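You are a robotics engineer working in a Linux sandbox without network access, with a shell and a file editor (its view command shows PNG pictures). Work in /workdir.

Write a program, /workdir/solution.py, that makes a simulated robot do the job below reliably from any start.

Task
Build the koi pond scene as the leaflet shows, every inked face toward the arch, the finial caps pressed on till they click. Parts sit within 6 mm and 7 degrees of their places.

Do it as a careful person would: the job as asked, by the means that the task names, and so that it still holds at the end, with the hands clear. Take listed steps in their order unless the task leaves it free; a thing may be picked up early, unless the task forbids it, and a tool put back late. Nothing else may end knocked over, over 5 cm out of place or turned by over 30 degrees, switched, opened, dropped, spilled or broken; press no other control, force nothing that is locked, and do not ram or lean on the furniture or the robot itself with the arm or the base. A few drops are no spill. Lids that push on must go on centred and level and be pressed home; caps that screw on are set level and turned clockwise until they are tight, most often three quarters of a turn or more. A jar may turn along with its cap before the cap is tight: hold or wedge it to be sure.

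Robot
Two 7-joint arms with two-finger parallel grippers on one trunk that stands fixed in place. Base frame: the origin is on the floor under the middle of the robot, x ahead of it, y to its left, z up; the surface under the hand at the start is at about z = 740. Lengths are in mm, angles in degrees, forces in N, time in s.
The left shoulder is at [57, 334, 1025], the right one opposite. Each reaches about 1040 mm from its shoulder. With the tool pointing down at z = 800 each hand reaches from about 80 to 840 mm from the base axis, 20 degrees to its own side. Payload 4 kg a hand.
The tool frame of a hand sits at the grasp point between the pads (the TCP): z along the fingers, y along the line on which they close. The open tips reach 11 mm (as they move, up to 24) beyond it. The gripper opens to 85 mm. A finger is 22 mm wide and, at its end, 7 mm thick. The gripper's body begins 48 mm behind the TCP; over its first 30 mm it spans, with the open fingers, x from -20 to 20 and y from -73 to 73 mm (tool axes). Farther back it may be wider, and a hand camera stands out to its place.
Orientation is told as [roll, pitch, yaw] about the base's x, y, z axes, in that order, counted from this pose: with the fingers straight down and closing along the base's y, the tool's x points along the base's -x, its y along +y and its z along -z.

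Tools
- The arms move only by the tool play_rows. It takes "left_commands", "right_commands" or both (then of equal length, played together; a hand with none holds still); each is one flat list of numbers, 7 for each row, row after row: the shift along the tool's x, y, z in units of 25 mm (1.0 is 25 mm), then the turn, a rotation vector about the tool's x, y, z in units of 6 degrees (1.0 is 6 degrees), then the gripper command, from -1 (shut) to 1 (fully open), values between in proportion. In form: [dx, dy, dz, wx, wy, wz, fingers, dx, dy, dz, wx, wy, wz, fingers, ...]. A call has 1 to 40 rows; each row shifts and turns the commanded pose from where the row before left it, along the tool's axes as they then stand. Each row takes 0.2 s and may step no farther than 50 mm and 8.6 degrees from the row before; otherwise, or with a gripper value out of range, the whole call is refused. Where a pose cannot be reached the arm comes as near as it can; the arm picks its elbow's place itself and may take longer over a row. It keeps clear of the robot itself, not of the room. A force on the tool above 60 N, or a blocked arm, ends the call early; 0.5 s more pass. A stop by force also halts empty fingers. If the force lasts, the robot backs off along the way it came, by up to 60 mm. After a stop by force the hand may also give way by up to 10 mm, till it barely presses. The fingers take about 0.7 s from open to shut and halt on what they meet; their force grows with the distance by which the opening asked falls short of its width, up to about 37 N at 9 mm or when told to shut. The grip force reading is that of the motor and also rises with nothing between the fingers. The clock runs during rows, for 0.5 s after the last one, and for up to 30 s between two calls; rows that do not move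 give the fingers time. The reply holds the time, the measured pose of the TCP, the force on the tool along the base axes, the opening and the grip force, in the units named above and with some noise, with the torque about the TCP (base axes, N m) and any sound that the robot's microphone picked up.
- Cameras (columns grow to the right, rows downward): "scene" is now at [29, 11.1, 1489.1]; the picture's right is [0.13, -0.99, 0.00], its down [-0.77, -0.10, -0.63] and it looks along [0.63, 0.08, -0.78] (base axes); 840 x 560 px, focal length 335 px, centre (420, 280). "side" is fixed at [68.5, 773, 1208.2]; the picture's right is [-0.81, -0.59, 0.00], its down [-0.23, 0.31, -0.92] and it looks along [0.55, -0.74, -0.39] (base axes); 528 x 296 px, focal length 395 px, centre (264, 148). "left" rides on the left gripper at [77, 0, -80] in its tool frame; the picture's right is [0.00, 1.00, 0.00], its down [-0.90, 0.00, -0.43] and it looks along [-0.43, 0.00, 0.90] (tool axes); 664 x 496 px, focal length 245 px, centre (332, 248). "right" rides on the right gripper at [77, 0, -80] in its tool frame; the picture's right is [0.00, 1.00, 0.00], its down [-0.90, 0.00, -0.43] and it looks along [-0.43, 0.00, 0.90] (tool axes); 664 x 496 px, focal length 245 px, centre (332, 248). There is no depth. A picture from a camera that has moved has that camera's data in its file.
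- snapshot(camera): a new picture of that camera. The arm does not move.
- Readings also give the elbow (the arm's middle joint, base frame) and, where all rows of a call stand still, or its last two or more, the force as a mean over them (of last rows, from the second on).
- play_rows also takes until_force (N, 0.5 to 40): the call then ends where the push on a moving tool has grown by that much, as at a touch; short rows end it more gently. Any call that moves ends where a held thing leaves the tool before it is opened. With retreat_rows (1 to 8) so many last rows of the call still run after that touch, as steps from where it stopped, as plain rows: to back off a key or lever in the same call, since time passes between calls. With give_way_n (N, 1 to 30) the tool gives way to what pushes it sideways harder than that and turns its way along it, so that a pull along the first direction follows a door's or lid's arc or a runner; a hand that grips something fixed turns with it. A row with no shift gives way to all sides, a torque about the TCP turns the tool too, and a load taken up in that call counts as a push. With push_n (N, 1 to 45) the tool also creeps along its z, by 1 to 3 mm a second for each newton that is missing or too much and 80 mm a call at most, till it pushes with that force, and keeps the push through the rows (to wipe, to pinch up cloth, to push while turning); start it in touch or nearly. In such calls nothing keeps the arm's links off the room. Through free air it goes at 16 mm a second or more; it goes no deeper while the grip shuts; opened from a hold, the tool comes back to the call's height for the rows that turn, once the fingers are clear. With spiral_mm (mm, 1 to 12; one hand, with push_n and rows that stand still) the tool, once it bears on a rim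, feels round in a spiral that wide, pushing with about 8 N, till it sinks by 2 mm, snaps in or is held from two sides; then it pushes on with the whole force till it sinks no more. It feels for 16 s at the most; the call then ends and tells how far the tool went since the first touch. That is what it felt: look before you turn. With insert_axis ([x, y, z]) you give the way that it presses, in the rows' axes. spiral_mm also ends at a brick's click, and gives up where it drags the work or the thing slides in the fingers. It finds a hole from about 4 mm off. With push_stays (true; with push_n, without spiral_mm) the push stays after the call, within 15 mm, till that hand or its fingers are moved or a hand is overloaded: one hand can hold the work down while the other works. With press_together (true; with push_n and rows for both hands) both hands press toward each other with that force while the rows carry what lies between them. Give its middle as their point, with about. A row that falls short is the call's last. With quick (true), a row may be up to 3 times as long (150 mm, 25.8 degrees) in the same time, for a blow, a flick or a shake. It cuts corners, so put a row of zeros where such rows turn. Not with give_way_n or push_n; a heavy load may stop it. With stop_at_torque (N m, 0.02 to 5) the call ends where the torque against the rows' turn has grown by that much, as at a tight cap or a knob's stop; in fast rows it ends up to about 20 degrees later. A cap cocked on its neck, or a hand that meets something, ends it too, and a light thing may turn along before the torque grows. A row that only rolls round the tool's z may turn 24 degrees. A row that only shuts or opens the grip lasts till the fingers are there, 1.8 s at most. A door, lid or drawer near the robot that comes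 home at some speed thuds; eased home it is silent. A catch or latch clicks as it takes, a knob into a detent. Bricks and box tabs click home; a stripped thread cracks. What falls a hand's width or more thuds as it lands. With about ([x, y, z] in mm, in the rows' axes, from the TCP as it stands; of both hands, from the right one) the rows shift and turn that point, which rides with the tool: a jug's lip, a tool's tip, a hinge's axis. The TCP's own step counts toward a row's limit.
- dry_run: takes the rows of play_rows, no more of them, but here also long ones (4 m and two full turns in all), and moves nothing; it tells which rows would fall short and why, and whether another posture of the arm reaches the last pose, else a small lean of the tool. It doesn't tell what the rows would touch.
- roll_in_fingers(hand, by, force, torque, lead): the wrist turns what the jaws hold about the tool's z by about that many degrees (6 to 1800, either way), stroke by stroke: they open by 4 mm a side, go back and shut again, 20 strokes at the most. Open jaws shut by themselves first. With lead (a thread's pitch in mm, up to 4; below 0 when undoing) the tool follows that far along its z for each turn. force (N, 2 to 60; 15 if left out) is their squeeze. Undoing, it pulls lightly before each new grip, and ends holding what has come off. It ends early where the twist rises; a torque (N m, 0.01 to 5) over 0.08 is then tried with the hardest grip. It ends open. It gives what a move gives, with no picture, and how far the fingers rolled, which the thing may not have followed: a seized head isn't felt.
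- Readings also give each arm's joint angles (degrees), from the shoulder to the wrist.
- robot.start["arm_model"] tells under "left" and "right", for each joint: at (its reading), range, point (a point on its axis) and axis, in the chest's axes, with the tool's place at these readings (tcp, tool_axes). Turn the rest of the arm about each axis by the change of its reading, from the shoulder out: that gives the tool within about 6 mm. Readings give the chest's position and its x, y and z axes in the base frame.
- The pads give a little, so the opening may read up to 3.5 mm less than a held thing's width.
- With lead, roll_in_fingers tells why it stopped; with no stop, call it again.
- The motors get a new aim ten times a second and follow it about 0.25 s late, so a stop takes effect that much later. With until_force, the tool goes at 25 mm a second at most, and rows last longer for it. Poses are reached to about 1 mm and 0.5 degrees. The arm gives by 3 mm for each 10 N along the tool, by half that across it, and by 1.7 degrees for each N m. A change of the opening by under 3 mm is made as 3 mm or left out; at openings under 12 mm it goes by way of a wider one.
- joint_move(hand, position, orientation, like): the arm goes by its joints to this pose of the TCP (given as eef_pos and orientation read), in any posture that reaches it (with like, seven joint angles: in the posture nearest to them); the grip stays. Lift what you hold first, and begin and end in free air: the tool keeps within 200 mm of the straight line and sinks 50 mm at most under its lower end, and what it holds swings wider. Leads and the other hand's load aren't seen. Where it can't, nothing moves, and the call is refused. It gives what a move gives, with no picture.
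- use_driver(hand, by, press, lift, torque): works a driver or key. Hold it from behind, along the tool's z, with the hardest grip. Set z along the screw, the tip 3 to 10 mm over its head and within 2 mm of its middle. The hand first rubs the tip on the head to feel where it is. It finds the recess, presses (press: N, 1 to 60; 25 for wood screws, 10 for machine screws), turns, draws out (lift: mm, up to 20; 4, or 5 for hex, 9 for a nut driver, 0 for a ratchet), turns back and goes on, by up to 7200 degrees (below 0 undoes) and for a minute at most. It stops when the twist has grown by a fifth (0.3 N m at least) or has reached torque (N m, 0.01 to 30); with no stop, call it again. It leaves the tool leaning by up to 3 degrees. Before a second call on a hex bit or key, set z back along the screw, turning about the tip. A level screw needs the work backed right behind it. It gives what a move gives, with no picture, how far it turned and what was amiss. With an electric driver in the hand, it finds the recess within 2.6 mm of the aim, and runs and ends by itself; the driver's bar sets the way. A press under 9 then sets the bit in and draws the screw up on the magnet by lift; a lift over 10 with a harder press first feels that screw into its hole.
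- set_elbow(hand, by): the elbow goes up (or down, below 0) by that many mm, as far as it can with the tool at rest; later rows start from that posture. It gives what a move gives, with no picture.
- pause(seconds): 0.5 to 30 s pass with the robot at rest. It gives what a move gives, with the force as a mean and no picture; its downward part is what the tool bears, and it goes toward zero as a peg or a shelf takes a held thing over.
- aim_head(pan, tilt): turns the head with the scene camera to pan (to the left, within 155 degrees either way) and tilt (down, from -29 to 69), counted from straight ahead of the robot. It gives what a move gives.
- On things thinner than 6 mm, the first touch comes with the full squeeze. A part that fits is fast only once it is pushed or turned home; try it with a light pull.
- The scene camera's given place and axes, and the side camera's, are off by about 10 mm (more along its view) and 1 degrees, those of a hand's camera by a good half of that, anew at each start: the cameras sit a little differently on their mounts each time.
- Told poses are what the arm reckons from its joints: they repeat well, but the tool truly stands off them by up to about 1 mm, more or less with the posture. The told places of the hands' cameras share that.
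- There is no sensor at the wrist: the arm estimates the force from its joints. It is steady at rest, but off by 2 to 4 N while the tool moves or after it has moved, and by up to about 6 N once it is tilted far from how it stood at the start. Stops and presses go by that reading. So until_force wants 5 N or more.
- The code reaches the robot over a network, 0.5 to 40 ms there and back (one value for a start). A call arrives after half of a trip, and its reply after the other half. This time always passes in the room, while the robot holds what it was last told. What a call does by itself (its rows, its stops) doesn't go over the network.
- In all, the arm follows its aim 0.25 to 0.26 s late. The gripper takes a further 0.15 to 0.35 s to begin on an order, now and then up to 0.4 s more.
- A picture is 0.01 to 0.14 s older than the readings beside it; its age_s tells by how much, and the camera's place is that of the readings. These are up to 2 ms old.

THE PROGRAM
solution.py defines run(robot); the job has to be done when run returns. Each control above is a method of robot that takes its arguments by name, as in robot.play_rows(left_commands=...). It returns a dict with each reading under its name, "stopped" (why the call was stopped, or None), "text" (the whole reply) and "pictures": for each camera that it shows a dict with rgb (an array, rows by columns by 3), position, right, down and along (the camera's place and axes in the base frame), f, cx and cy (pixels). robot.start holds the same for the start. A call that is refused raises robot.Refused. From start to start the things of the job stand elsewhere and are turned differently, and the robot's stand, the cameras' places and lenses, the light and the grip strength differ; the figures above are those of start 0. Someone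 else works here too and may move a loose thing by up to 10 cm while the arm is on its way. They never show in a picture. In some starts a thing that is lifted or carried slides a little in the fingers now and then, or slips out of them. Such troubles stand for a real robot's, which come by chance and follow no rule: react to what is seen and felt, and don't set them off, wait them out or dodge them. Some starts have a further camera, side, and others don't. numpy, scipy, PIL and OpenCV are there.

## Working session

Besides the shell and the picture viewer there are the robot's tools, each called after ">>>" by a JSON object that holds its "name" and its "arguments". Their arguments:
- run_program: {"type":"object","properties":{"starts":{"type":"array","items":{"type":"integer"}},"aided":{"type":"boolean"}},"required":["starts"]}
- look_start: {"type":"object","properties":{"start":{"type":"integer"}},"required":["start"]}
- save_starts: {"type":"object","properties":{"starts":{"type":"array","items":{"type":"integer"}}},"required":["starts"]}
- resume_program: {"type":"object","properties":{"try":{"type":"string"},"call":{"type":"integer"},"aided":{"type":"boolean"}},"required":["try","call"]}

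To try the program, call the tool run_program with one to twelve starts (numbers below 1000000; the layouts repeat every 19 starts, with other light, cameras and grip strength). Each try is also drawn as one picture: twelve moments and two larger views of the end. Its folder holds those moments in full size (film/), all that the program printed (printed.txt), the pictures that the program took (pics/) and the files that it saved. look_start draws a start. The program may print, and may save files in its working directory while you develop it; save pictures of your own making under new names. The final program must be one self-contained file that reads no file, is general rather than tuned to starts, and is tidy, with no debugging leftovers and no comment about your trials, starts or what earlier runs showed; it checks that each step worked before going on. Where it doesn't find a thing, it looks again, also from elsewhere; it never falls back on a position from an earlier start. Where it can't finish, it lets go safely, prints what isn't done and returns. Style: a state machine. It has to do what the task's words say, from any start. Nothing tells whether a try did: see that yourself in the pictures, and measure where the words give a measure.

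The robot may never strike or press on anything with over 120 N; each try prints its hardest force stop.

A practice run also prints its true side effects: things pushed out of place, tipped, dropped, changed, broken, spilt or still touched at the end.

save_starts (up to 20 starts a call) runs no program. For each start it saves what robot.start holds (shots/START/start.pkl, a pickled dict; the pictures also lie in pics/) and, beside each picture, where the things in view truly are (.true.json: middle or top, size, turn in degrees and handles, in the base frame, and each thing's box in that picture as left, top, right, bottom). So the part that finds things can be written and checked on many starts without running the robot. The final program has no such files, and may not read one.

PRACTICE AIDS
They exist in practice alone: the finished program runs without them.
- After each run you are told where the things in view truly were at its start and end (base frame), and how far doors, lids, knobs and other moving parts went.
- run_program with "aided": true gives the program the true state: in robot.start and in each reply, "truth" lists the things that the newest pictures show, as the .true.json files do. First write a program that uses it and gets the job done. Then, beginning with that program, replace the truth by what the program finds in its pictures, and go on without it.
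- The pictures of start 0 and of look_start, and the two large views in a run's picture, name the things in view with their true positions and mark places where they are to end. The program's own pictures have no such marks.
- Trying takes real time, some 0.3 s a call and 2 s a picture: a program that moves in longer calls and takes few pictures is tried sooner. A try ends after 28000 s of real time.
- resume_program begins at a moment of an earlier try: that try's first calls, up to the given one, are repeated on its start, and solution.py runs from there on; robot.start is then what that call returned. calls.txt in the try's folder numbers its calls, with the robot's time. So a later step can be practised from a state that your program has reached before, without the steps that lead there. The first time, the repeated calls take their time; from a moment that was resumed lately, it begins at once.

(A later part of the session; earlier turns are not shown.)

```bash
cd /workdir; ls; ls src dev; wc -l src/*.py; cat dev/mk.py
```

```text
dev
pics
runs
shots
solution.py
src
start0
tmp
dev:
c1.py
c2.py
c3.py
c4.py
c5.py
cal1.py
cal2.py
cal3.py
cal4.py
cal5.py
dd.py
dq.py
dr.py
e1.py
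e2.py
e3.py
e4.py
e5.py
e6.py
e7.py
ed.py
el.py
el2.py
ev.py
ev2.py
ev3.py
ev4.py
fake.py
fd.py
g.py
gp.py
gp2.py
h1.py
h2.py
h3.py
h4.py
h5.py
h6.py
h7.py
h8.py
h9.py
j1.py
j2.py
j3.py
j5.py
j6.py
j7.py
j8.py
lf.py
lf2.py
lf3.py
lg.py
lib0.py
lib1.py
logv.py
mk.py
mv.py
n.sh
nl.py
ov.py
rb.py
rb2.py
rb3.py
rec.py
rows.py
rr.py
rv.py
sk.py
sl.py
sv.py
t1.py
t10.py
t11.py
t12.py
t13.py
t2.py
t3.py
t4.py
t5.py
t6.py
t7.py
t8.py
t9.py
v.py

src:
a_geo.py
b_vis.py
c_arm.py
d_models.py
d_parts.py
e_scene.py
f_eyes.py
g_job.py
   110 src/a_geo.py
   262 src/b_vis.py
   213 src/c_arm.py
   356 src/d_models.py
   280 src/d_parts.py
   492 src/e_scene.py
   193 src/f_eyes.py
   448 src/g_job.py
  2354 total
import sys; sys.path.insert(0,'/workdir/dev')
from logv import source
s=source(sys.argv[1] if len(sys.argv)>1 else None); compile(s,'s','exec'); open('/workdir/solution.py','w').write(s)
```

```bash
cd /workdir; cat src/g_job.py
```

```text
# ---------------------------------------------------------------- the job

HOVER = 14.0                                  # how high a part waits over its hole
SLOT_TRIES = [(0, 0), (1.4, 0), (-1.4, 0), (0, 1.4), (0, -1.4), (2.8, 0), (-2.8, 0)]
PEG_TRIES = [(0, 0), (-3, 0), (3, 0), (0, 3), (0, -3), (-6, 0), (-3, 3), (-3, -3), (3, 3), (3, -3), (-9, 0), (6, 0)]
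MOST_FAILURES = 14                            # with one part
MOST_STEPS = 50                               # at one go


class Job:
    """The state machine: each state is a method that returns the next state."""

    def __init__(self, robot):
        self.rig = Rig(robot)
        self.scene = Scene(self.rig)
        self.pilot = Pilot(self.scene)
        self.scout = Scout(self.scene, self.pilot)
        self.tracker = self.rig.tracker
        self.part = self.arm = self.hold = self.offset = self.about = None
        self.steps = self.misses = self.clicks = 0

    def run(self):
        state = self.find_base
        while state:
            try:
                self.steps += 1
                if self.steps > MOST_STEPS:
                    raise Trouble(f'the {self.part.name} takes too many steps')
                state = state()
            except Exception as trouble:
                state = self.recover(trouble)

    @property
    def planner(self):
        return Planner(self.scene, self.part)

    @property
    def seat(self):
        return self.scene.base @ self.part.seat @ spin(z=self.about)

    @property
    def height(self):
        """How far the held part is above its seat."""
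        return (inv(self.seat) @ self.scene.pose(self.part))[2, 3]

    def over_seat(self, height, offset=(0, 0)):
        """The tool's pose with the part's lower end that high over its hole."""
        return self.seat @ shift(*offset, self.part.depth + height) @ self.scene.grasp

    def shun(self, arm, T, text):
        """The trouble to raise when something goes wrong at a pose, which later plans then avoid."""
        self.part.shunned.append((arm, T))
        return Trouble(text)

    # ---- getting to know the table

    def find_base(self):
        for arm in self.rig.arms:
            arm.grip(OPEN)
            home = self.pilot.lay_by(arm)
            arm.swing(home, arm.posture(home, EASY)[0])
        for arm, x, y in [(self.rig.right, 560, 0), (self.rig.left, 520, 150), (self.rig.right, 450, -200), (self.rig.left, 650, 250)]:
            view = self.pilot.watch(arm, (x, y, 760), (430, 65, 0))
            rough = view and find_base(view, 765)
            if rough is not None:
                self.tracker.place_base(rough)
                self.tracker.update(arm, view)
                if self.tracker.agrees:
                    return self.survey
            self.tracker.placed = False
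            self.pilot.park(arm)
        raise Trouble('the base is not to be seen')

    def survey(self):
        """Each hand calibrates itself on the base and finds the parts on its side."""
        for arm in self.rig.right, self.rig.left:
            for spot in (280, 62, 0), (290, 45, -50 * arm.side), (250, 35, 20 * arm.side), (230, 30, -15 * arm.side):
                if self.pilot.watch(arm, self.scene.base[:3, 3], spot) and self.tracker.lost:
                    self.scout.follow_base()
            self.scout.scan_rack(arm.side)
            if arm is self.rig.right:
                self.scout.scan_ground(Scout.GROUND_VIEWS[:2])
                self.scout.find_leaflet()
            for y, lean in (40, 50), (0, 15):
                if self.pilot.reach(arm, [self.scene.base @ pinch(y * arm.side, 110, lean, arm.side)], OPEN):
                    arm.look()
            self.pilot.park(arm)
        return self.choose

    def reorient(self):
        """Makes sure that the base is where it is thought to be."""
        self.scout.follow_base()
        return self.resume

    # ---- finding and taking a part

    def choose(self):
        """The next part of the leaflet; one that keeps failing waits for the others of its stage."""
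        missing = [part for part in self.scene.parts if not part.seated]
        ready = [part for part in missing if part.failures < MOST_FAILURES and all(other.stage in (0, part.stage) for other in missing if other.stage < part.stage)]
        self.part, self.steps, self.misses = min(ready, key=lambda part: (part.stage, 2 * part.failures // MOST_FAILURES), default=None), 0, 0
        return self.locate if self.part else self.finish

    def locate(self):
        """Takes a close look at where the part should be."""
        part = self.part
        if part.seen is not None:
            part.near = put(part.seen, part.model.middle)
            if not part.strayed and not len(part.rests):
                if self.scout.find_in_rack(part):
                    return self.plan
                if self.scout.follow_base():
                    return self.locate
                part.lose(part.near)
        part.seen = None if part.near is None else self.scout.find_loose(part, part.near)
        return self.search if part.seen is None else self.plan

    def search(self):
        """Looks for the part from more and more places."""
        part = self.part
        if len(part.rests):
            self.scout.scan_ground(Scout.GROUND_VIEWS)
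        elif not part.strayed:
            self.scout.scan_rack(part.side)
        if part.seen is not None and self.steps < 10:
            return self.locate
        part.lose(put(self.scene.base, (0, 250 * (part.side or -1), 0)) if part.near is None else part.near)
        part.haunts = part.haunts or self.scout.haunts(part.near)
        for point in part.haunts[:4]:
            part.seen = self.scout.find_loose(part, point)
            if part.seen is not None:
                part.haunts = []
                return self.plan
        part.haunts, part.failures = part.haunts[4:], part.failures + 2
        raise Trouble(f'the {part.name} is not to be seen')

    def plan(self):
        """Chooses the hand and the hold that leave the most room."""
        part = self.part
        if not isinstance(part, Cap) and any(max(apart(twin, self.scene.base @ part.seat)) < 3 for twin in part.twins(part.seen)):
            return self.tick_off
        choice = self.planner.taking(part.seen)
        if choice is None or part.strayed and part.failures % 5 == 4 and isinstance(part.model, Flat):
            return self.drag
        self.arm, self.hold, part.seen, self.offset = choice
        return self.pick

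    def drag(self):
        """Draws a part that is hard to take into the open, with the tips of the shut fingers."""
        part, choice = self.part, self.planner.dragging() if self.part.strayed else None
        part.failures += 1
        if choice is None:
            raise Trouble(f'there is no way to hold the {part.name}')
        arm, T, move = choice
        self.pilot.make_room(arm, T, move @ T)
        if not self.pilot.travel(arm, [shift(z=15) @ T], 0, then=[T, move @ T]):
            raise self.shun(arm, T, f'the {part.name} is out of reach')
        arm.grip(0)
        arm.steer(shift(z=-8) @ T, step=3, until_force=5)
        arm.steer(move @ arm.pose, step=4, push_n=5)
        arm.steer(frame((*arm.pose[:2, 3], T[2, 3] + 30), T[:3, :3]), step=8)
        part.lose(put(move @ part.seen, part.model.middle))
        return self.locate if part.failures < MOST_FAILURES else self.choose

    def pick(self):
        part, arm, hold = self.part, self.arm, self.hold
        opening = min(hold.width + part.spare, OPEN)
        in_view = hold.width > Cutout.width + 1 and (part.strayed or len(part.rests))

        def before(distance):
            return backed(part.seen @ hold.pose @ shift(y=self.offset), hold, distance)
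        if arm.wound:
            self.pilot.unwind(arm, before(0))
        self.pilot.make_room(arm, before(0), before(60))
        if not self.pilot.travel(arm, [before(60 if in_view else 22 if hold.kind == 'usual' else 40)], opening, then=[before(0)]):
            raise self.shun(arm, before(0), f'the {part.name} is out of reach')
        if abs(arm.opening - opening) > 2:
            arm.grip(opening)
        if in_view:
            if not self.scout.find_again(arm.look(), part, 6) and self.misses < 2:
                self.misses += 1
                return self.locate
            arm.go(before(22), step=12)
        if hold.kind == 'edges':              # down to what it lies on, then up by as much as the tips sink in closing
            sink = tip_at(hold.width) - tip_at(opening)
            arm.steer(before(-6 - sink), step=3, until_force=6)
            arm.steer(arm.pose @ shift(z=-sink))
        else:
            arm.steer(before(0), step=5, until_force=12)
        depth = (inv(before(0)) @ arm.pose)[2, 3]
        if apart(before(0), arm.pose)[0] > 4 and depth < 0:
            trouble = self.shun(arm, before(0), f'the fingers met something at the {part.name}')
            arm.steer(before(30), step=8)
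            part.lose(part.near)
            raise trouble
        arm.grip(0)
        leeway = 5 if hold.kind in ('edges', 'aside') else 0
        if not max(hold.width - 4 - leeway, 1) < arm.opening < hold.width + 2.5 + leeway:
            arm.grip(opening)
            arm.steer(before(30), step=8)
            raise Trouble(f'the fingers missed the {part.name}')
        self.scene.take(part, arm, hold.pose @ shift(z=depth * (hold.kind == 'edges')))
        part.shown, self.misses = part.model, 0
        came = arm.go(shift(z=TAB + 8) @ arm.pose, step=4 if part.strayed else 6)
        self.scene.check_hold()
        if not came:
            raise Trouble(f'the {part.name} did not come up')
        return self.consider

    # ---- taking it in another way

    def consider(self):
        """Goes on to the seat if the part can be set in as it is held."""
        planner = self.planner
        self.about = planner.best(planner.seatings(self.arm, self.hold._replace(pose=self.scene.grasp)))
        return self.regrip if self.about is None else self.carry

    def regrip(self):
        return self.set_down if isinstance(self.part, Cap) else self.present

    def present(self):
        """Holds the part out to the other hand, which measures how it sits."""
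        part, taker = self.part, self.rig.other(self.arm)
        self.pilot.park(taker)
        choice = self.planner.meeting()
        if choice is None:
            raise Trouble(f'the hands cannot meet at the {part.name}')
        if not self.pilot.travel(self.arm, [choice[2] @ self.scene.grasp]):
            raise self.shun(self.arm, choice[2] @ self.scene.grasp, f'the {part.name} cannot be held out')
        pose, grasp = self.scene.pose(part), self.scene.grasp
        x, y, _ = (pose @ choice[1])[:3, 1]
        azimuth = np.degrees(np.arctan2(y, x) if x + y * self.arm.side > 0 else np.arctan2(-y, -x))
        spots = (230, 20, azimuth + 25 * self.arm.side), (230, 40, azimuth - 25 * self.arm.side)
        views = [view for view in (self.pilot.watch(taker, put(pose, part.model.middle), spot, part) for spot in spots) if view]
        if len(views) < 2:
            raise Trouble(f'the free hand cannot see the {part.name}')
        self.scout.gauge_afresh(views)
        return self.present if apart(grasp, self.scene.grasp)[1] > 25 else self.hand_over

    def hand_over(self):
        part, giver, taker, planner = self.part, self.arm, self.rig.other(self.arm), self.planner
        choice = planner.best(planner.meetings(lambda T: [(0, self.scene.pose(part))]))
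        if choice is None:
            raise Trouble(f'the free hand cannot take the {part.name}')
        hold, T, pose = choice
        opening = hold.width + 20
        if not self.pilot.travel(taker, [pose @ T @ shift(z=-60)], opening, then=[pose @ T]):
            raise self.shun(taker, pose @ T, f'the free hand cannot get to the {part.name}')
        taker.grip(opening)
        self.scene.check_hold()
        if taker.go(pose @ T, step=5, until_force=8):
            taker.grip(0)
        if not max(hold.width - 4, 1) < taker.opening < hold.width + 2.5:
            taker.grip(opening)
            taker.steer(pose @ T @ shift(z=-60), step=10)
            raise self.shun(taker, pose @ T, f'the free hand missed the {part.name}')
        giver.grip(min(self.scene.width + 12, OPEN))
        self.scene.take(part, taker, hold.pose)
        self.arm, self.hold = taker, hold
        giver.go(giver.pose @ shift(z=-70), step=10)
        self.pilot.park(giver)
        return self.consider

    def set_down(self):
        """Lays the part on the mat."""
        part, arm, pose = self.part, self.arm, self.planner.resting()
        self.pilot.park(self.rig.other(arm))
        if pose is None or not self.pilot.travel(arm, [shift(z=25) @ pose @ self.scene.grasp], then=[pose @ self.scene.grasp]):
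            raise Trouble(f'there is no place for the {part.name}')
        arm.steer(shift(z=-20) @ pose @ self.scene.grasp, step=3, until_force=6)
        self.scene.check_hold()
        self.let_go()
        part.seen, part.strayed = pose, not len(part.rests)
        return self.locate if part.failures < MOST_FAILURES else self.choose

    def let_go(self):
        self.arm.grip(min(self.scene.width + 9.5, OPEN))
        self.scene.held = self.scene.holder = None
        self.arm.go(shift(z=25) @ self.arm.pose, step=8)

    # ---- setting it in

    def carry(self):
        if not self.part.spots:
            self.pilot.park(self.rig.other(self.arm))
        self.pilot.make_room(self.arm, self.over_seat(12), self.over_seat(80), between(self.arm.pose, self.over_seat(80), 0.7))
        if not self.pilot.travel(self.arm, [self.over_seat(HOVER)], then=[self.over_seat(-self.part.depth)]):
            raise self.shun(self.arm, self.over_seat(0), f'there is no way to the seat of the {self.part.name}')
        return self.feel if isinstance(self.part, Cap) else self.align

    def align(self):
        """The free hand measures how the part hangs over its seat."""
        part, observer, grasp = self.part, self.rig.other(self.arm), self.scene.grasp
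        self.tracker.loosen(0.4, 0.15)
        own = self.arm.look()
        point = put(self.seat, (0, 0, np.clip(part.model.high[2] / 3, 10, 25)))
        for spots in part.spots, np.add(part.spots, (15, 5, -30 * observer.side)):
            views = [view for view in (self.pilot.watch(observer, point, spot, part) for spot in spots) if view]
            self.scene.check_hold()
            if views and self.tracker.lost:
                return self.reorient
            if views and self.scout.gauge(views + [own] * isinstance(part, Beam), 0.35):
                return self.consider if max(apart(grasp, self.scene.grasp)) > 7 else self.insert
        if not views:
            self.pilot.unwind(self.arm, self.over_seat(0))
        raise Trouble(f'the free hand does not see the {part.name} over its seat')

    def lower(self, offset, start, end):
        """Comes down over the seat till the part touches something or is at the end height; gives its height."""
        arm, depth = self.arm, self.part.depth
        arm.steer(self.over_seat(start + 2, offset), step=4, angle=2)
        for _ in range(4):
            miss = put(self.seat, (*offset, 0)) - put(self.scene.pose(self.part), (0, 0, min(self.part.model.low[2], 0)))
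            if norm(miss[:2]) < 0.55:
                break
            arm.steer(shift(*0.75 * miss[:2], (depth + start - self.height) / 2) @ arm.pose)
        arm.steer(shift(z=end - self.height) @ arm.pose, step=2, until_force=6)
        self.scene.check_hold()
        return self.height

    def lift(self):
        self.arm.steer(shift(z=self.part.depth + HOVER - self.height) @ self.arm.pose, step=4)
        self.scene.check_hold()

    def insert(self):
        part = self.part
        if self.lower(SLOT_TRIES[self.misses % len(SLOT_TRIES)], 3, 0.8) < part.depth - 5:
            if not isinstance(part, Post):
                self.scout.gauge([self.rig.other(self.arm).look()], 0.25)
            ends = put(inv(self.seat) @ self.scene.pose(part), mesh(0, (part.model.low[1], part.model.high[1]), 0))
            if ends[:, 2].max() < part.depth - 5:
                return self.release
        self.misses += 1
        self.lift()
        if self.misses % 9 == 0:
            raise Trouble(f'the {part.name} does not go in')
        return self.reorient if self.misses % 9 == 3 else self.align

    def feel(self):
        """Finds the peg by touch: a cap sinks much deeper where it slips over it."""
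        self.arm.look()
        self.clicks, heights = self.rig.clicks, []
        for offset in PEG_TRIES:
            heights.append(self.lower(offset, 10, -1))
            best = int(np.argmin(heights))
            if heights[best] < max(*heights, self.part.depth + 1.5) - 3.5:
                if best < len(heights) - 1:
                    self.lift()
                    self.lower(PEG_TRIES[best], 10, -1)
                return self.press
            self.lift()
        raise Trouble(f'the {self.part.name} does not find its peg')

    def press(self):
        """Presses a cap on till it clicks."""
        if self.rig.clicks == self.clicks:
            self.arm.steer(shift(z=-25) @ self.arm.pose, step=1.5, until_force=25)
            self.arm.steer(self.arm.pose)
        self.scene.check_hold()
        return self.release

    def release(self):
        self.let_go()
        self.part.seated = True
        return self.press_home if isinstance(self.part, Cap) and self.rig.clicks == self.clicks else self.check

    def press_home(self):
        """Presses from above, with the fingertips on the shoulder of a cap that has not clicked."""
        part, arm = self.part, self.arm
        poses = [self.scene.base @ part.seat @ shift(z=40) @ spin(z=yaw) @ DOWN @ shift(z=-TIP) for yaw in (0, 90 * arm.side)]
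        if self.pilot.travel(arm, poses, 10):
            arm.grip(10)
            for force in 25, 38:
                if self.rig.clicks == self.clicks:
                    arm.steer(self.scene.base @ part.seat @ shift(z=5) @ frame(R=arm.pose[:3, :3]) @ shift(z=-TIP), step=1.5, until_force=force)
                    arm.steer(shift(z=15) @ arm.pose, step=5)
        if self.rig.clicks == self.clicks:
            part.lose(put(self.seat, part.model.middle))
            raise Trouble(f'the {part.name} does not click')
        return self.check

    def check(self):
        """Makes sure that the part stands in its seat."""
        part, observer = self.part, self.rig.other(self.arm) if self.part.spots else self.arm
        self.tracker.filled.add(part.hole)
        point = put(self.seat, part.model.middle)
        pose = self.scout.find_seated(observer.look(), part)
        for spot in (240, 40, 25 * observer.side), (240, 25, -20 * observer.side):
            if pose is None:
                view = self.pilot.watch(observer, point, spot, part)
                pose = view and self.scout.find_seated(view, part)
        if pose is None:
            part.strayed = True
            pose = self.scout.find_loose(part, point)
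        if pose is None:
            print(f'The {part.name} went in by the feel of it, but is not to be seen.')
        elif not isinstance(part, Cap) and apart(pose, self.seat)[0] > 4.5 or apart(pose, self.seat)[0] > 15:
            self.tracker.filled.discard(part.hole)
            part.lose(put(pose, part.model.middle))
            raise Trouble(f'the {part.name} is not in its seat')
        return self.tick_off

    def tick_off(self):
        self.part.seated = True
        self.tracker.filled.add(self.part.hole)
        return self.choose

    # ---- trouble and the end

    def recover(self, trouble):
        """Tries again, with another grip if need be; in the end the part is laid aside."""
        print(f'Trouble: {trouble}.')
        part, self.steps = self.part, 0
        if part is None:
            print('The scene is not built.')
            return None
        part.failures += 1
        self.scene.setbacks += 1 + isinstance(part, Cap)
        if part.failures < MOST_FAILURES and (self.scene.jolted or part.failures % 3 == 0):
            return self.reorient
        return self.resume

    def resume(self):
        if self.scene.held is None:
            return self.choose
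        if self.part.failures > MOST_FAILURES + 2:
            return self.give_up
        if self.part.failures >= MOST_FAILURES:
            return self.set_down
        return self.consider if self.scene.setbacks < 2 else self.regrip

    def give_up(self):
        """Lowers the part onto whatever lies below it."""
        self.arm.steer(shift(z=-300) @ self.arm.pose, step=5, until_force=6)
        self.part.seen = self.scene.pose(self.part)
        self.let_go()
        return self.choose

    def finish(self):
        self.part = None
        for arm in self.rig.arms:
            self.pilot.park(arm)
        missing = [part.name for part in self.scene.parts if not part.seated]
        print('Not done: ' + ', '.join(missing) if missing else 'The scene is built.')


def run(robot):
    Job(robot).run()
```

```bash
cd /workdir; cat src/e_scene.py
```

```text
# ---------------------------------------------------------------- the scene

class Scene:
    """What is known of the things on the table."""

    def __init__(self, rig):
        self.rig, self.parts = rig, kit()
        self.racks = {}                       # for each side, the rack's box in the base's frame
        self.leaflet = shift(130, -200, MAT[0, 2]) @ spin(y=29), 70   # its right foot in the base's frame, and how far off that may be
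        self.held = self.holder = None
        self.grasp = self.width = None        # the tool's pose in the held part's frame, and the opening
        self.setbacks = 0                     # with this grasp
        self.jolted = False                   # whether a hand has run into something since the base was last made sure of
        rig.tracker.hidden = self.sight()

    @property
    def base(self):
        return self.rig.tracker.base

    @property
    def top(self):
        return self.base[2, 3]

    def ground(self, X):
        """The height of the mat or of the table under each point."""
        if not self.rig.tracker.placed:
            return -np.inf
        X = put(inv(self.base), X)[..., :2]
        return self.top + np.where(((X > MAT[0, :2]) & (X < MAT[1, :2])).all(-1), MAT[1, 2], MAT[0, 2])

    @property
    def boards(self):
        """The boxes of the base and the racks, in the base's frame."""
        return np.array([np.array([(-0.5, -0.5, -1), (0.5, 0.5, 0)]) * BASE_SIZE, *self.racks.values()])

    def pose(self, part):
        if part is self.held:
            return self.holder.pose @ inv(self.grasp)
        return self.base @ part.seat if part.seated else part.seen

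    def take(self, part, arm, grasp):
        self.held, self.holder, self.grasp, self.width, self.setbacks = part, arm, grasp, arm.opening, 0

    def check_hold(self):
        """Raises a trouble if the held part is gone, or if it hangs lower and has to be lifted clear."""
        part, arm = self.held, self.holder
        if part and arm.opening < max(0.3 * self.width, 1):
            part.lose(put(self.pose(part), part.model.middle))
            self.held = self.holder = None
            raise Trouble(f'the {part.name} slipped out')
        if part and (arm.opening < self.width - 3 or 'left the tool' in str(self.rig.state['stopped'])):
            sunk = shift(z=part.model.size / 3)
            self.take(part, arm, inv(self.pose(part)) @ sunk @ arm.pose)
            self.setbacks = 1
            arm.steer(sunk @ arm.pose, step=6)
            self.check_hold()
            raise Trouble(f'the {part.name} has slid in the fingers')

    def forget(self, old):
        """The base has been moved from an old pose, and the waiting parts may have been too."""
        foot, more = self.leaflet
        self.leaflet = inv(self.base) @ old @ foot, more
        for part in self.parts:
            if not part.strayed:
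                part.seen = part.near = None

    def known(self, but=None):
        return [(part, self.pose(part)) for part in self.parts if part is not but and self.pose(part) is not None]

    def sight(self, of=None, floor=-np.inf):
        """A test for the points that lie below a floor or are hidden in a picture by anything but one part."""
        def hidden(view, X):
            result = (X[:, 2] < floor - 0.5) | behind_hands(view, X)
            if of:
                result |= boxes_hide(self.boards + [[1.5], [-1.5]], put(inv(self.base), view.eye), put(inv(self.base), X))
            for part, pose in self.known(but=of):
                result |= part.model.hides(put(inv(pose), view.eye), put(inv(pose), X))
            return result
        return hidden

    def taken(self, view, part):
        """The pixels of the other known parts that are coloured like this one; of the boards, only the lines."""
        mask = np.zeros(view.rgb.shape[:2], np.uint8)
        for other, pose in self.known(but=part):
            if likeness(np.array(other.model.ink), part.model.ink) > 0.2:
                X = other.shown.outline(view, pose, self.sight(other))[0] if isinstance(other.shown, Flat) else other.shown.cloud
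                for pixel in view.project(put(pose, X)):
                    cv2.circle(mask, np.int32(pixel.clip(-99, 9999)), 4, 1, -1)
        return mask > 0

    def note_slot(self, part):
        """Notes where a part stands in its rack, which is taken to reach a little beyond the tabs in it."""
        part.tab = put(inv(self.base) @ part.seen, part.model.cloud[part.model.cloud[:, 2] < -1] * (0, 1, 0))
        tabs = np.vstack([other.tab for other in self.parts if other.side == part.side])[:, :2]
        rim = (20, 20 if part.side > 0 else 14)
        self.racks[part.side] = np.array([[*tabs.min(0) - rim, -BASE_SIZE[2]], [*tabs.max(0) + rim, -RACK]])

    def supports(self, but):
        """Points on the base, the racks and the parts."""
        parts = [put(pose, part.model.cloud) for part, pose in self.known(but) if part is not self.held]
        return np.vstack([*(put(self.base, box_cloud(box, 6.0)) for box in self.boards), *parts])

    def obstacles(self, but=None):
        """Points on everything but the ground, the hands and the held part."""
        if not self.rig.tracker.placed:
            return np.zeros((1, 3))
        foot, more = self.leaflet
        leaflet = put(foot, mesh(-4, span(-more, 420 + more, 9), span(0, 310, 9)))
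        rim = trace(np.c_[mesh(*MAT.T[:2])[[0, 1, 3, 2, 0]], np.full(5, MAT[1, 2] - 2)], 5)[0]
        return np.vstack([put(self.base, np.vstack([leaflet, rim, box_cloud(CLUTTER, 18.0)])), self.supports(but)])

    def admits(self, part, pose):
        """Whether a part can be at this pose: not within a board, and not in the air unless it is held."""
        X = put(pose, part.model.cloud)
        borne = part is self.held or (X[:, 2] - self.ground(X)).min() < 12 or cKDTree(self.supports(part)).query(X)[0].min() < 10
        return borne and box_gap(self.boards, put(inv(self.base), X[part.model.cloud[:, 2] > 2]), 0) > -5


class Clearance:
    """Tells how far a hand with these openings stays from the things about it.

    If its arm is named, its load and the other hand count too.
    """
    AMPLE = 30.0

    def __init__(self, scene, openings, arm=None, but=None):
        self.points, self.ground, self.load = scene.obstacles(but), scene.ground, None
        self.boxes = np.vstack([hand_boxes(opening) for opening in np.atleast_1d(openings)])
        self.corners = np.vstack([mesh(*box.T) for box in self.boxes])
        if arm:
            other = scene.rig.other(arm)
            theirs = [put(other.pose, hand_cloud(other.opening, 15.0, 8))]
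            if scene.holder is other:
                theirs += [theirs[0] - (0, 0, 30), put(scene.pose(scene.held), scene.held.model.cloud)]
            self.points = np.vstack([self.points, *theirs])
        if arm and scene.holder is arm:
            cloud = scene.held.model.cloud
            self.load, self.tree = put(inv(scene.grasp), cloud[::len(cloud) // 400 + 1]), cKDTree(self.points)
            built = [put(pose, part.model.cloud)[:, :2] for part, pose in scene.known() if part.seated]
            self.built, self.berth = cKDTree(np.vstack([(0, 0), *built])), scene.held.berth

    def __call__(self, T):
        corners = put(T, self.corners)
        gap = min(box_gap(self.boxes, put(inv(T), self.points), self.AMPLE), (corners[:, 2] - self.ground(corners)).min() + 2.5)
        if self.load is not None:
            load = put(T, self.load)
            gap = min(gap, (load[:, 2] - self.ground(load)).min(), self.tree.query(load, distance_upper_bound=self.AMPLE)[0].min())
        return gap

    def risk(self, path):
        """What speaks against carrying the load along a path: it is over what has been built, where it would be hard to fetch."""
        if self.load is None:
            return 0
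        middles = [put(T, self.load.mean(0))[:2] for A, B in zip(path, path[1:]) for T in list(along([A, B]))[1:-1]]
        return 0.2 * np.sum(self.built.query(middles)[0] < self.berth) if middles else 0


def along(path):
    """Closely spaced poses on straight lines through a path's poses."""
    for A, B in zip(path, path[1:]):
        distance, angle = apart(A, B)
        for t in np.linspace(0, 1, int(distance / 9 + angle / 4) + 2):
            yield between(A, B, t)


class Pilot:
    """Leads the hands round the things of the scene."""
    MARGIN = 14.0
    VARIANTS = sorted(((norm(v / (45, 10, 17)), v) for v in mesh((-30, 0, 30, 60, 100), (-16, -8, 0, 8, 16, 25, 35), span(-60, 60, 15))),
                      key=lambda variant: variant[0])     # of a camera's distance, elevation and azimuth, with their costs

    def __init__(self, scene):
        self.scene = scene

    def routes(self, arm, start, goal, gap):
        """Ways that go up, across and down again, the best first; they cross slantwise, or along y in a lane."""
        tight, found = [max(0, self.MARGIN - gap(T)) for T in (start, goal)], {}
        (x, y), (far_x, far_y) = start[:2, 3], goal[:2, 3]
        lanes = [None] + [x, far_x] * int(min(abs(far_x - x), abs(far_y - y)) > 10)
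        if self.scene.holder is arm and abs(far_y - y) > 100:
            lanes.append(self.scene.base[0, 3] - 140 + far_x - put(goal, gap.load)[:, 0].mean())
        for lane, rise in itertools.product(lanes, (0, 15, 30, 50, 75, 105, 140, 180, 230)):
            level = min(start[2, 3], goal[2, 3]) + rise
            across = [shift(z=max(0, level - T[2, 3])) @ T for T in (start, goal)]
            if lane is not None:
                legs = np.cumsum(np.abs([lane - x, far_y - y, far_x - lane]))
                across[1:1] = between(*across, legs[0] / legs[2]), between(*across, legs[1] / legs[2])
                across[1][:2, 3], across[2][:2, 3] = (lane, y), (lane, far_y)
            cost, best = 0.05 * rise + (lane is not None) + gap.risk(across), found.get(lane, [-np.inf])[0]
            checks = itertools.chain(((T, 0, 10) for T in along(across)), ((T, tight[0], 0) for T in along([start, across[0]])),
                                     ((T, tight[1], 0) for T in along([goal, across[-1]])))
            least = self.MARGIN
            for T, excuse, sag in checks:
                least = min(least, gap(T) + excuse, gap(shift(z=-sag) @ T) + 3 if sag else least)
                if least < 2.5 or least - cost < best or arm.slack(T) < min(0, arm.slack(start)) - 2:
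                    break
            else:
                path = [start, *across, goal]
                found[lane] = least - cost, [B for A, B in zip(path, path[1:]) if max(apart(A, B)) > 0.5]
        return [path for _, path in sorted(found.values(), key=lambda route: -route[0])]

    @staticmethod
    def way_out(T, gap):
        """The nearest pose, beside this one or back along the fingers, from which the hand can rise."""
        least = min(gap(T) - 2, 5)
        asides = (frame(distance * way) @ T for distance in (0, 25, 50, 90) for way in (-T[:3, 2], *turn(mesh(0, 0, span(0, 315, 45)))[:, 0]))
        return next((aside for aside in asides if all(gap(P) > least for P in along([T, aside, shift(z=180) @ aside]))), T)

    def route(self, arm, goal, opening, then=()):
        """The best way to a pose that the arm can follow from its present posture, with some further poses; or None."""
        gap = Clearance(self.scene, opening, arm)
        if gap(goal) < -3:
            return None
        paths = self.routes(arm, arm.pose, goal, gap)
        if not paths:
            start, end = self.way_out(arm.pose, gap), self.way_out(goal, gap)
            paths = [[start, *path, goal] for path in self.routes(arm, start, end, gap)]
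        return next((path for path in paths[:3] if arm.can_go([*path, goal, *then])), None)

    def reach(self, arm, goals, opening, then=()):
        """Goes to the first of some poses to which there is a way; False if there is none.

        A pose on the way to which the hand runs into something is struck off the list.
        """
        for _ in range(3):
            goal, path = next(((T, path) for T in goals for path in [self.route(arm, T, opening, then)] if path is not None), (None, None))
            if path is None:
                break
            if self.scene.holder is not arm and opening < arm.width:
                arm.width = opening
            for T in path:
                start = arm.pose
                arrived = arm.go(T, step=np.clip(apart(start, T)[0] / 4, 8, 30 if self.scene.holder is arm else 45))
                self.scene.check_hold()
                if not arrived:
                    break
            else:
                arm.raise_elbow()
                return True
            if arm.rig.state['stopped'] or norm(arm.read('wrist_force')) > 10:
                goals[:], self.scene.jolted = [T for T in goals if T is not goal], True
                arm.steer(between(arm.pose, start, 30 / max(apart(arm.pose, start)[0], 30)), step=8)
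        return False

    def lay_by(self, arm, orientation=spin(y=-10) @ DOWN):
        """A pose high on the arm's own side, with the tool turned as given; a load stays well over the table."""
        x, y, z = self.scene.base[:3, 3] if self.scene.rig.tracker.placed else (600, 0, 770)
        T = frame((0, 0, z + 320), orientation[:3, :3])
        if self.scene.holder is arm:
            return shift(min(x - 90, 520), arm.side * max(250, arm.side * y + 220), -60) @ T
        return shift(np.clip(x - 200, 330, 420), arm.side * max(380, arm.side * y + 300)) @ frame(-put(T, (0, 0, -WRIST / 3)) * (1, 1, 0)) @ T

    def withdraw(self, arm):
        """Rises into free air; False if there is no way."""
        home, now = self.lay_by(arm), arm.pose
        if now[2, 3] > home[2, 3] - 70 and self.scene.holder is not arm or norm((now - home)[:3, 3]) < 20:
            return True
        turns = [between(now, home, t) for t in (0, 0.3, 0.6, 1)]
        return self.reach(arm, [self.lay_by(arm, T) for T in turns] + [frame((*now[:2, 3], home[2, 3] - 60), T[:3, :3]) for T in turns], arm.opening)

    def unroll(self, arm, goal):
        """Rolls the hand in free air, if the last joint is far from where it has to be at a pose."""
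        wanted = arm.best_posture(goal)[0][6]
        if arm.wound or abs(wanted - arm.read('joint angles')[6]) < 120 or not self.withdraw(arm):
            return False
        roll = (np.clip(wanted, -140, 140) - arm.read('joint angles')[6]) * np.sign(arm.joints()[1][6] @ arm.pose[:3, 2])
        done = all(arm.go(arm.pose @ spin(z=roll / 2)) for _ in range(2))
        self.scene.check_hold()
        return done

    def unwind(self, arm, goal):
        """Takes up, in free air, a posture from which a pose is easy to reach."""
        if not self.withdraw(arm):
            return False
        like, ease = arm.best_posture(goal)
        starts = [(T, *arm.posture(T, like)) for T in (self.lay_by(arm, spin(z=yaw * arm.side) @ goal) for yaw in (0, 25, 50, 75))]
        starts.sort(key=lambda option: 0.1 * norm((option[1] - like)[4:]) - min(option[2], 25))
        done = any(min(ease, margin) > 2 and arm.swing(start, q) for start, q, margin in starts)
        self.scene.check_hold()
        return done

    def park(self, arm):
        """Takes a free hand out of the way; False if it is there already or cannot go."""
        home = self.lay_by(arm)
        if self.scene.holder is arm or apart(arm.pose, home)[0] < 40:
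            return False
        return self.reach(arm, [home], arm.opening) or self.unwind(arm, home)

    def make_room(self, arm, *poses):
        """Parks the other hand if it is in the way of a hand at these poses."""
        other = self.scene.rig.other(arm)
        theirs, mine = cKDTree(put(other.pose, hand_cloud(other.opening, 20.0))), hand_cloud(30, 20.0)
        if min(theirs.query(put(T, mine))[0].min() for T in poses) < 35:
            self.park(other)

    def travel(self, arm, goals, opening=None, then=()):
        """Like reach, but if need be the other hand makes way and the arm changes its posture."""
        opening = arm.opening if opening is None else opening
        steps = (lambda: True, lambda: self.park(self.scene.rig.other(arm)),
                 lambda: self.unroll(arm, goals[0]), lambda: self.unwind(arm, goals[0]))
        return any(goals and step() and self.reach(arm, goals, opening, then) for step in steps)

    def viewpoints(self, arm, point, spot, subject):
        """Free tool poses from which the camera faces a point and little of the subject is hidden, the best first."""
        gap, yaw = Clearance(self.scene, np.arange(OPEN, min(arm.opening, OPEN) - 12, -25).clip(0), arm), turn_of(self.scene.base)[2]
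        other, hidden, found = self.scene.rig.other(arm), self.scene.sight(subject), []
        X = np.array([point]) if subject is None else put(self.scene.pose(subject), subject.shown.cloud[::7])
        for cost, variant in self.VARIANTS:
            T = looking(point, *(spot + variant + (0, 0, yaw)))
            if arm.slack(T) > 8 and gap(T) > 12:
                eye = SimpleNamespace(eye=put(T, CAMERA[:3, 3]), hands=[(inv(other.pose), hand_boxes(other.opening))])
                found.append((cost + 5 * hidden(eye, X).mean() * (subject is not None) - min(arm.slack(T), 40) / 60, T))
            if len(found) > 11:
                break
        return [T for _, T in sorted(found, key=lambda option: option[0])]

    def watch(self, arm, point, spot, subject=None):
        """A picture of a point from about the given distance, elevation and azimuth; or None."""
        poses = self.viewpoints(arm, point, spot, subject)
        if not any(max(apart(arm.pose, T)) < 6 for T in poses[:2]) and not self.travel(arm, poses[:5]):
            return None
        if arm.width < OPEN - 3:
            arm.grip(OPEN)
        return arm.look()


def backed(T, hold, distance):
    """The tool's pose that far before it gets to a hold: from above for the usual holds, else along the fingers."""
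    way = unit((0, 0, 1) - T[2, 1] * T[:3, 1]) if hold.kind == 'usual' else -T[:3, 2]
    return frame(distance * way) @ T


class Planner:
    """Chooses the hands and the holds for one part.

    An option is its worth, what is to be done, and the arms with the poses that they would have to take.
    """

    def __init__(self, scene, part):
        self.scene, self.part = scene, part
        self.room = functools.cache(lambda opening: Clearance(scene, opening, but=part))
        self.chance = np.random.default_rng(part.failures)
        self.eases = {}

    def ease(self, arm, T):
        """From 0 downward, how well an arm can take a pose, and how unlike it is to those that have failed."""
        key = arm.name, T.tobytes()
        if key not in self.eases:
            q, margin = arm.best_posture(T)
            failed = sum(np.exp(-norm(np.array(apart(T, pose)) / 40) ** 2) for other, pose in self.part.shunned if other is arm)
            self.eases[key] = min(margin, 30) / 10 - 3 - 0.02 * norm((q - EASY)[4:6]) - 5 * failed if margin > 2 else -np.inf
        return self.eases[key]

    def best(self, options):
        """What the best option says to do, or None; after failures, others get their turn."""
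        doubt, most, best = min(0.3 * self.part.failures, 2), -np.inf, None
        for worth, choice, stands in sorted(((worth + self.chance.normal(0, doubt), *rest) for worth, *rest in options), key=lambda option: -option[0]):
            if worth < most or len(self.eases) > 400:
                break
            for arm, T in stands:
                worth += self.ease(arm, T) if worth > most else 0
            if worth > most:
                most, best = worth, choice
        return best

    def seatings(self, arm, hold):
        """The options for the turn at the seat with a hold."""
        part, options = self.part, []
        for about in part.turns if hold.kind in ('usual', 'faces') else ():
            place = self.scene.base @ part.seat @ spin(z=about) @ shift(z=5) @ hold.pose
            slack = min(arm.slack(place), arm.slack(shift(z=part.depth + 15) @ place))
            if slack > 0 and place[2, 2] < 0.05 and place[1, 2] * arm.side < 0.2:
                room = self.room(part.width + 9)(place)
                if room > (-2 if hold.kind == 'usual' else 2):
                    options.append((min(room, 7) + min(slack, 30) / 6 - abs(about + 75 * arm.side) / 50, about, [(arm, place)]))
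        return options

    def pickings(self, pose, arm, hold):
        """The options for taking the part with a hold: its pose, and how far off centre the fingers come."""
        part, options = self.part, []
        room = self.room(min(round(hold.width + part.spare), OPEN))
        aside = min(part.spare, OPEN - hold.width) / 2 - 2
        for twin, offset in itertools.product(part.twins(pose), (0, aside, -aside) if part.strayed or len(part.rests) else (0,)):
            T = twin @ hold.pose @ shift(y=offset)
            slack = min(arm.slack(T), arm.slack(backed(T, hold, 35))) if T[2, 2] < -0.3 else -1
            gap = room(T) if slack > 0 else -1
            if gap > 0.5 and (hold.kind == 'usual' or room(backed(T, hold, 20)) > 0.5):
                worth = min(gap, 6) + min(slack, 30) / 6 - hold.cost - 1.5 * (offset != 0) - 3 * (1 + T[2, 2]) * (hold.kind != 'usual')
                options.append((worth, (twin, offset), [(arm, T)]))
        return options

    def takings(self, pose, usual):
        """The options for taking the part; unless only the usual ones are asked for, it may need another grip later."""
        options = []
        for arm in self.scene.rig.arms:
            for hold in self.part.usual_holds(arm) + ([] if usual else self.part.other_holds):
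                pickings = self.pickings(pose, arm, hold)
                seatings = self.seatings(arm, hold) + [(0, None, [])] * (not usual) if pickings else []
                options += [(first + second, (arm, hold, *how), there + here) for first, how, here in pickings for second, _, there in seatings]
        return options

    def taking(self, pose):
        """The arm, the hold, the part's pose and the fingers' offset with which to take the part; or None."""
        untroubled = not (self.part.strayed or self.part.shunned)
        return untroubled and self.best(self.takings(pose, True)) or self.best(self.takings(pose, False))

    def touches(self, cloud):
        """Poses of the shut fingers from above on these points, the most central first, with how far off the centre they are."""
        offsets = norm(cloud - cloud.mean(0), axis=1)
        for i, (yaw, lean) in itertools.product(np.argsort(offsets)[::len(cloud) // 16], mesh(span(-90, 90, 45), (0, 20, -20))):
            T = frame(cloud[i]) @ spin(z=yaw) @ DOWN @ spin(y=lean)
            X = put(inv(T), cloud)
            depth = X[(np.abs(X[:, :2]) < (11, 7.5)).all(1), 2].min() - TIP
            if self.room(0)(T @ shift(z=depth)) > 2 and box_gap(hand_boxes(0), X - (0, 0, depth), 1) > -0.5:
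                yield offsets[i] + abs(lean), T @ shift(z=depth)

    def dragging(self):
        """An arm, its pose on the part and a shift that drags the part to where there is more room; or None."""
        scene, part, options = self.scene, self.part, []
        cloud, points = put(part.seen, part.model.cloud), scene.obstacles(part)
        walls, touches = cKDTree(points[points[:, 2] > cloud[:, 2].min() + 3]), list(self.touches(cloud))
        holds = [hold for hold in part.other_holds if hold.kind == 'edges'][::2]
        for way, distance in mesh(span(0, 315, 45), (30, 55, 80)):
            moves = [shift(*t * distance * turn((0, 0, way))[:, 0]) for t in span(0, 1, 0.1)]
            free = [walls.query(put(move, cloud))[0].min() for move in moves]
            if min(free) < min(free[0], 4) - 0.7 or put(inv(scene.base) @ moves[-1], cloud)[:, 0].min() < MAT[0, 0]:
                continue
            clear = list(itertools.islice(((offset, T) for offset, T in touches if all(self.room(0)(move @ T) > 2 for move in moves[2::2])), 8))
            for arm in scene.rig.arms if clear else ():
                gain = max([-10] + [worth for hold in holds for worth, _, _ in self.pickings(moves[-1] @ part.seen, arm, hold)])
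                options += [(gain + min(free[-1], 30) / 10 - distance / 30 - offset / 15, (arm, T, moves[-1]), [(arm, T), (arm, moves[-1] @ T)])
                            for offset, T in clear if arm.slack(T) > 10]
        return self.best(options)

    def passings(self):
        """The options for the free hand's hold on the part in the other; each with its pose in the part's frame."""
        scene, part, options = self.scene, self.part, []
        taker, theirs = scene.rig.other(scene.holder), put(scene.grasp, hand_cloud(min(scene.width + 12, OPEN), 9.0))
        for twin, hold in itertools.product(part.twins(np.eye(4)), part.usual_holds(taker) + part.other_holds):
            T = twin @ hold.pose
            if hold.kind in ('usual', 'faces') and -0.87 < T[:3, 2] @ scene.grasp[:3, 2] < 0.6:
                gap = box_gap(hand_boxes(hold.width + 22), put(inv(T), theirs), 22)
                if gap > 6:
                    options += [(gap / 3 - hold.cost + worth, (hold, T), stands) for worth, _, stands in self.seatings(taker, hold) + [(0, None, [])]]
        return sorted(options, key=lambda option: -option[0])

    def meetings(self, poses):
        """The options for handing the part over; `poses(T)` tells where it may be for the free hand's pose T in its frame."""
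        scene, giver, options = self.scene, self.scene.holder, []
        taker, free = scene.rig.other(giver), self.room(self.part.width + 22)
        for worth, (hold, T), stands in self.passings():
            for cost, pose in poses(T):
                mine, theirs = pose @ scene.grasp, pose @ T
                if min(giver.slack(mine), taker.slack(theirs), taker.slack(theirs @ shift(z=-60))) > 10 and min(free(mine), free(theirs)) > 15:
                    options.append((worth - cost, (hold, T, pose), stands + [(giver, mine), (taker, theirs)]))
            if len(options) > 150:
                break
        return options

    def meeting(self):
        """The free hand's hold, its pose in the part's frame, and a pose for the part in the air between the arms."""
        scene, side = self.scene, self.scene.holder.side

        def poses(T):
            given = [scene.grasp[:3, 2], T[:3, 2]]
            angle = np.degrees(np.arccos(given[0] @ given[1]))
            lean = np.clip(angle - 10, 45, 90)
            R = Rotation.align_vectors([turn((-side * a, 0, 0))[:, 2] * -1 for a in (lean, lean - angle)], given)[0].as_matrix()
            for height, yaw in mesh((150, 210, 270), (0, 30)):
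                spot = (np.clip(scene.base[0, 3] - 60, 450, 560), scene.base[1, 3] / 2, scene.top + height)
                yield height / 100, frame(spot, turn((0, 0, side * yaw)) @ R) @ frame(-self.part.model.middle)
        return self.best(self.meetings(poses))

    def resting(self):
        """A free place on the mat for the held part, if possible one from which it can be taken in the usual way."""
        scene, part, arm, options = self.scene, self.part, self.scene.holder, []
        R = next((R for R in (*part.rests[:1], *part.rests[-1:]) if (R @ scene.grasp[:3, 2])[2] < -0.7), scene.pose(part)[:3, :3])
        lowest = np.vstack([part.model.cloud, put(scene.grasp, hand_cloud(scene.width, 20.0))])
        others, room = cKDTree(scene.obstacles(part)), self.room(min(round(scene.width + part.spare), OPEN))
        usual = [(taker, hold, self.seatings(taker, hold)) for taker in scene.rig.arms for hold in part.usual_holds(taker)]
        for x, y, yaw in mesh(-140, span(-280, 120, 80), span(0, 330, 30)):
            pose = frame(put(scene.base, (x, y, 0)), turn((0, 0, yaw)) @ R) @ frame(-part.model.middle)
            pose[2, 3] += scene.top + MAT[1, 2] - put(pose, lowest)[:, 2].min()
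            T, free = pose @ scene.grasp, others.query(put(pose, part.model.cloud))[0].min()
            if arm.slack(T) > 10 and free > 5 and room(T) > -1:
                worth = (min(free, 30) + room(shift(z=50) @ T)) / 3
                options.append((worth, pose, [(arm, T)]))
                options += [(worth + 10 + first + second, pose, there + here + [(arm, T)]) for taker, hold, seatings in usual if seatings
                            for first, _, here in self.pickings(pose, taker, hold)[:1] for second, _, there in seatings]
        return self.best(options)
```

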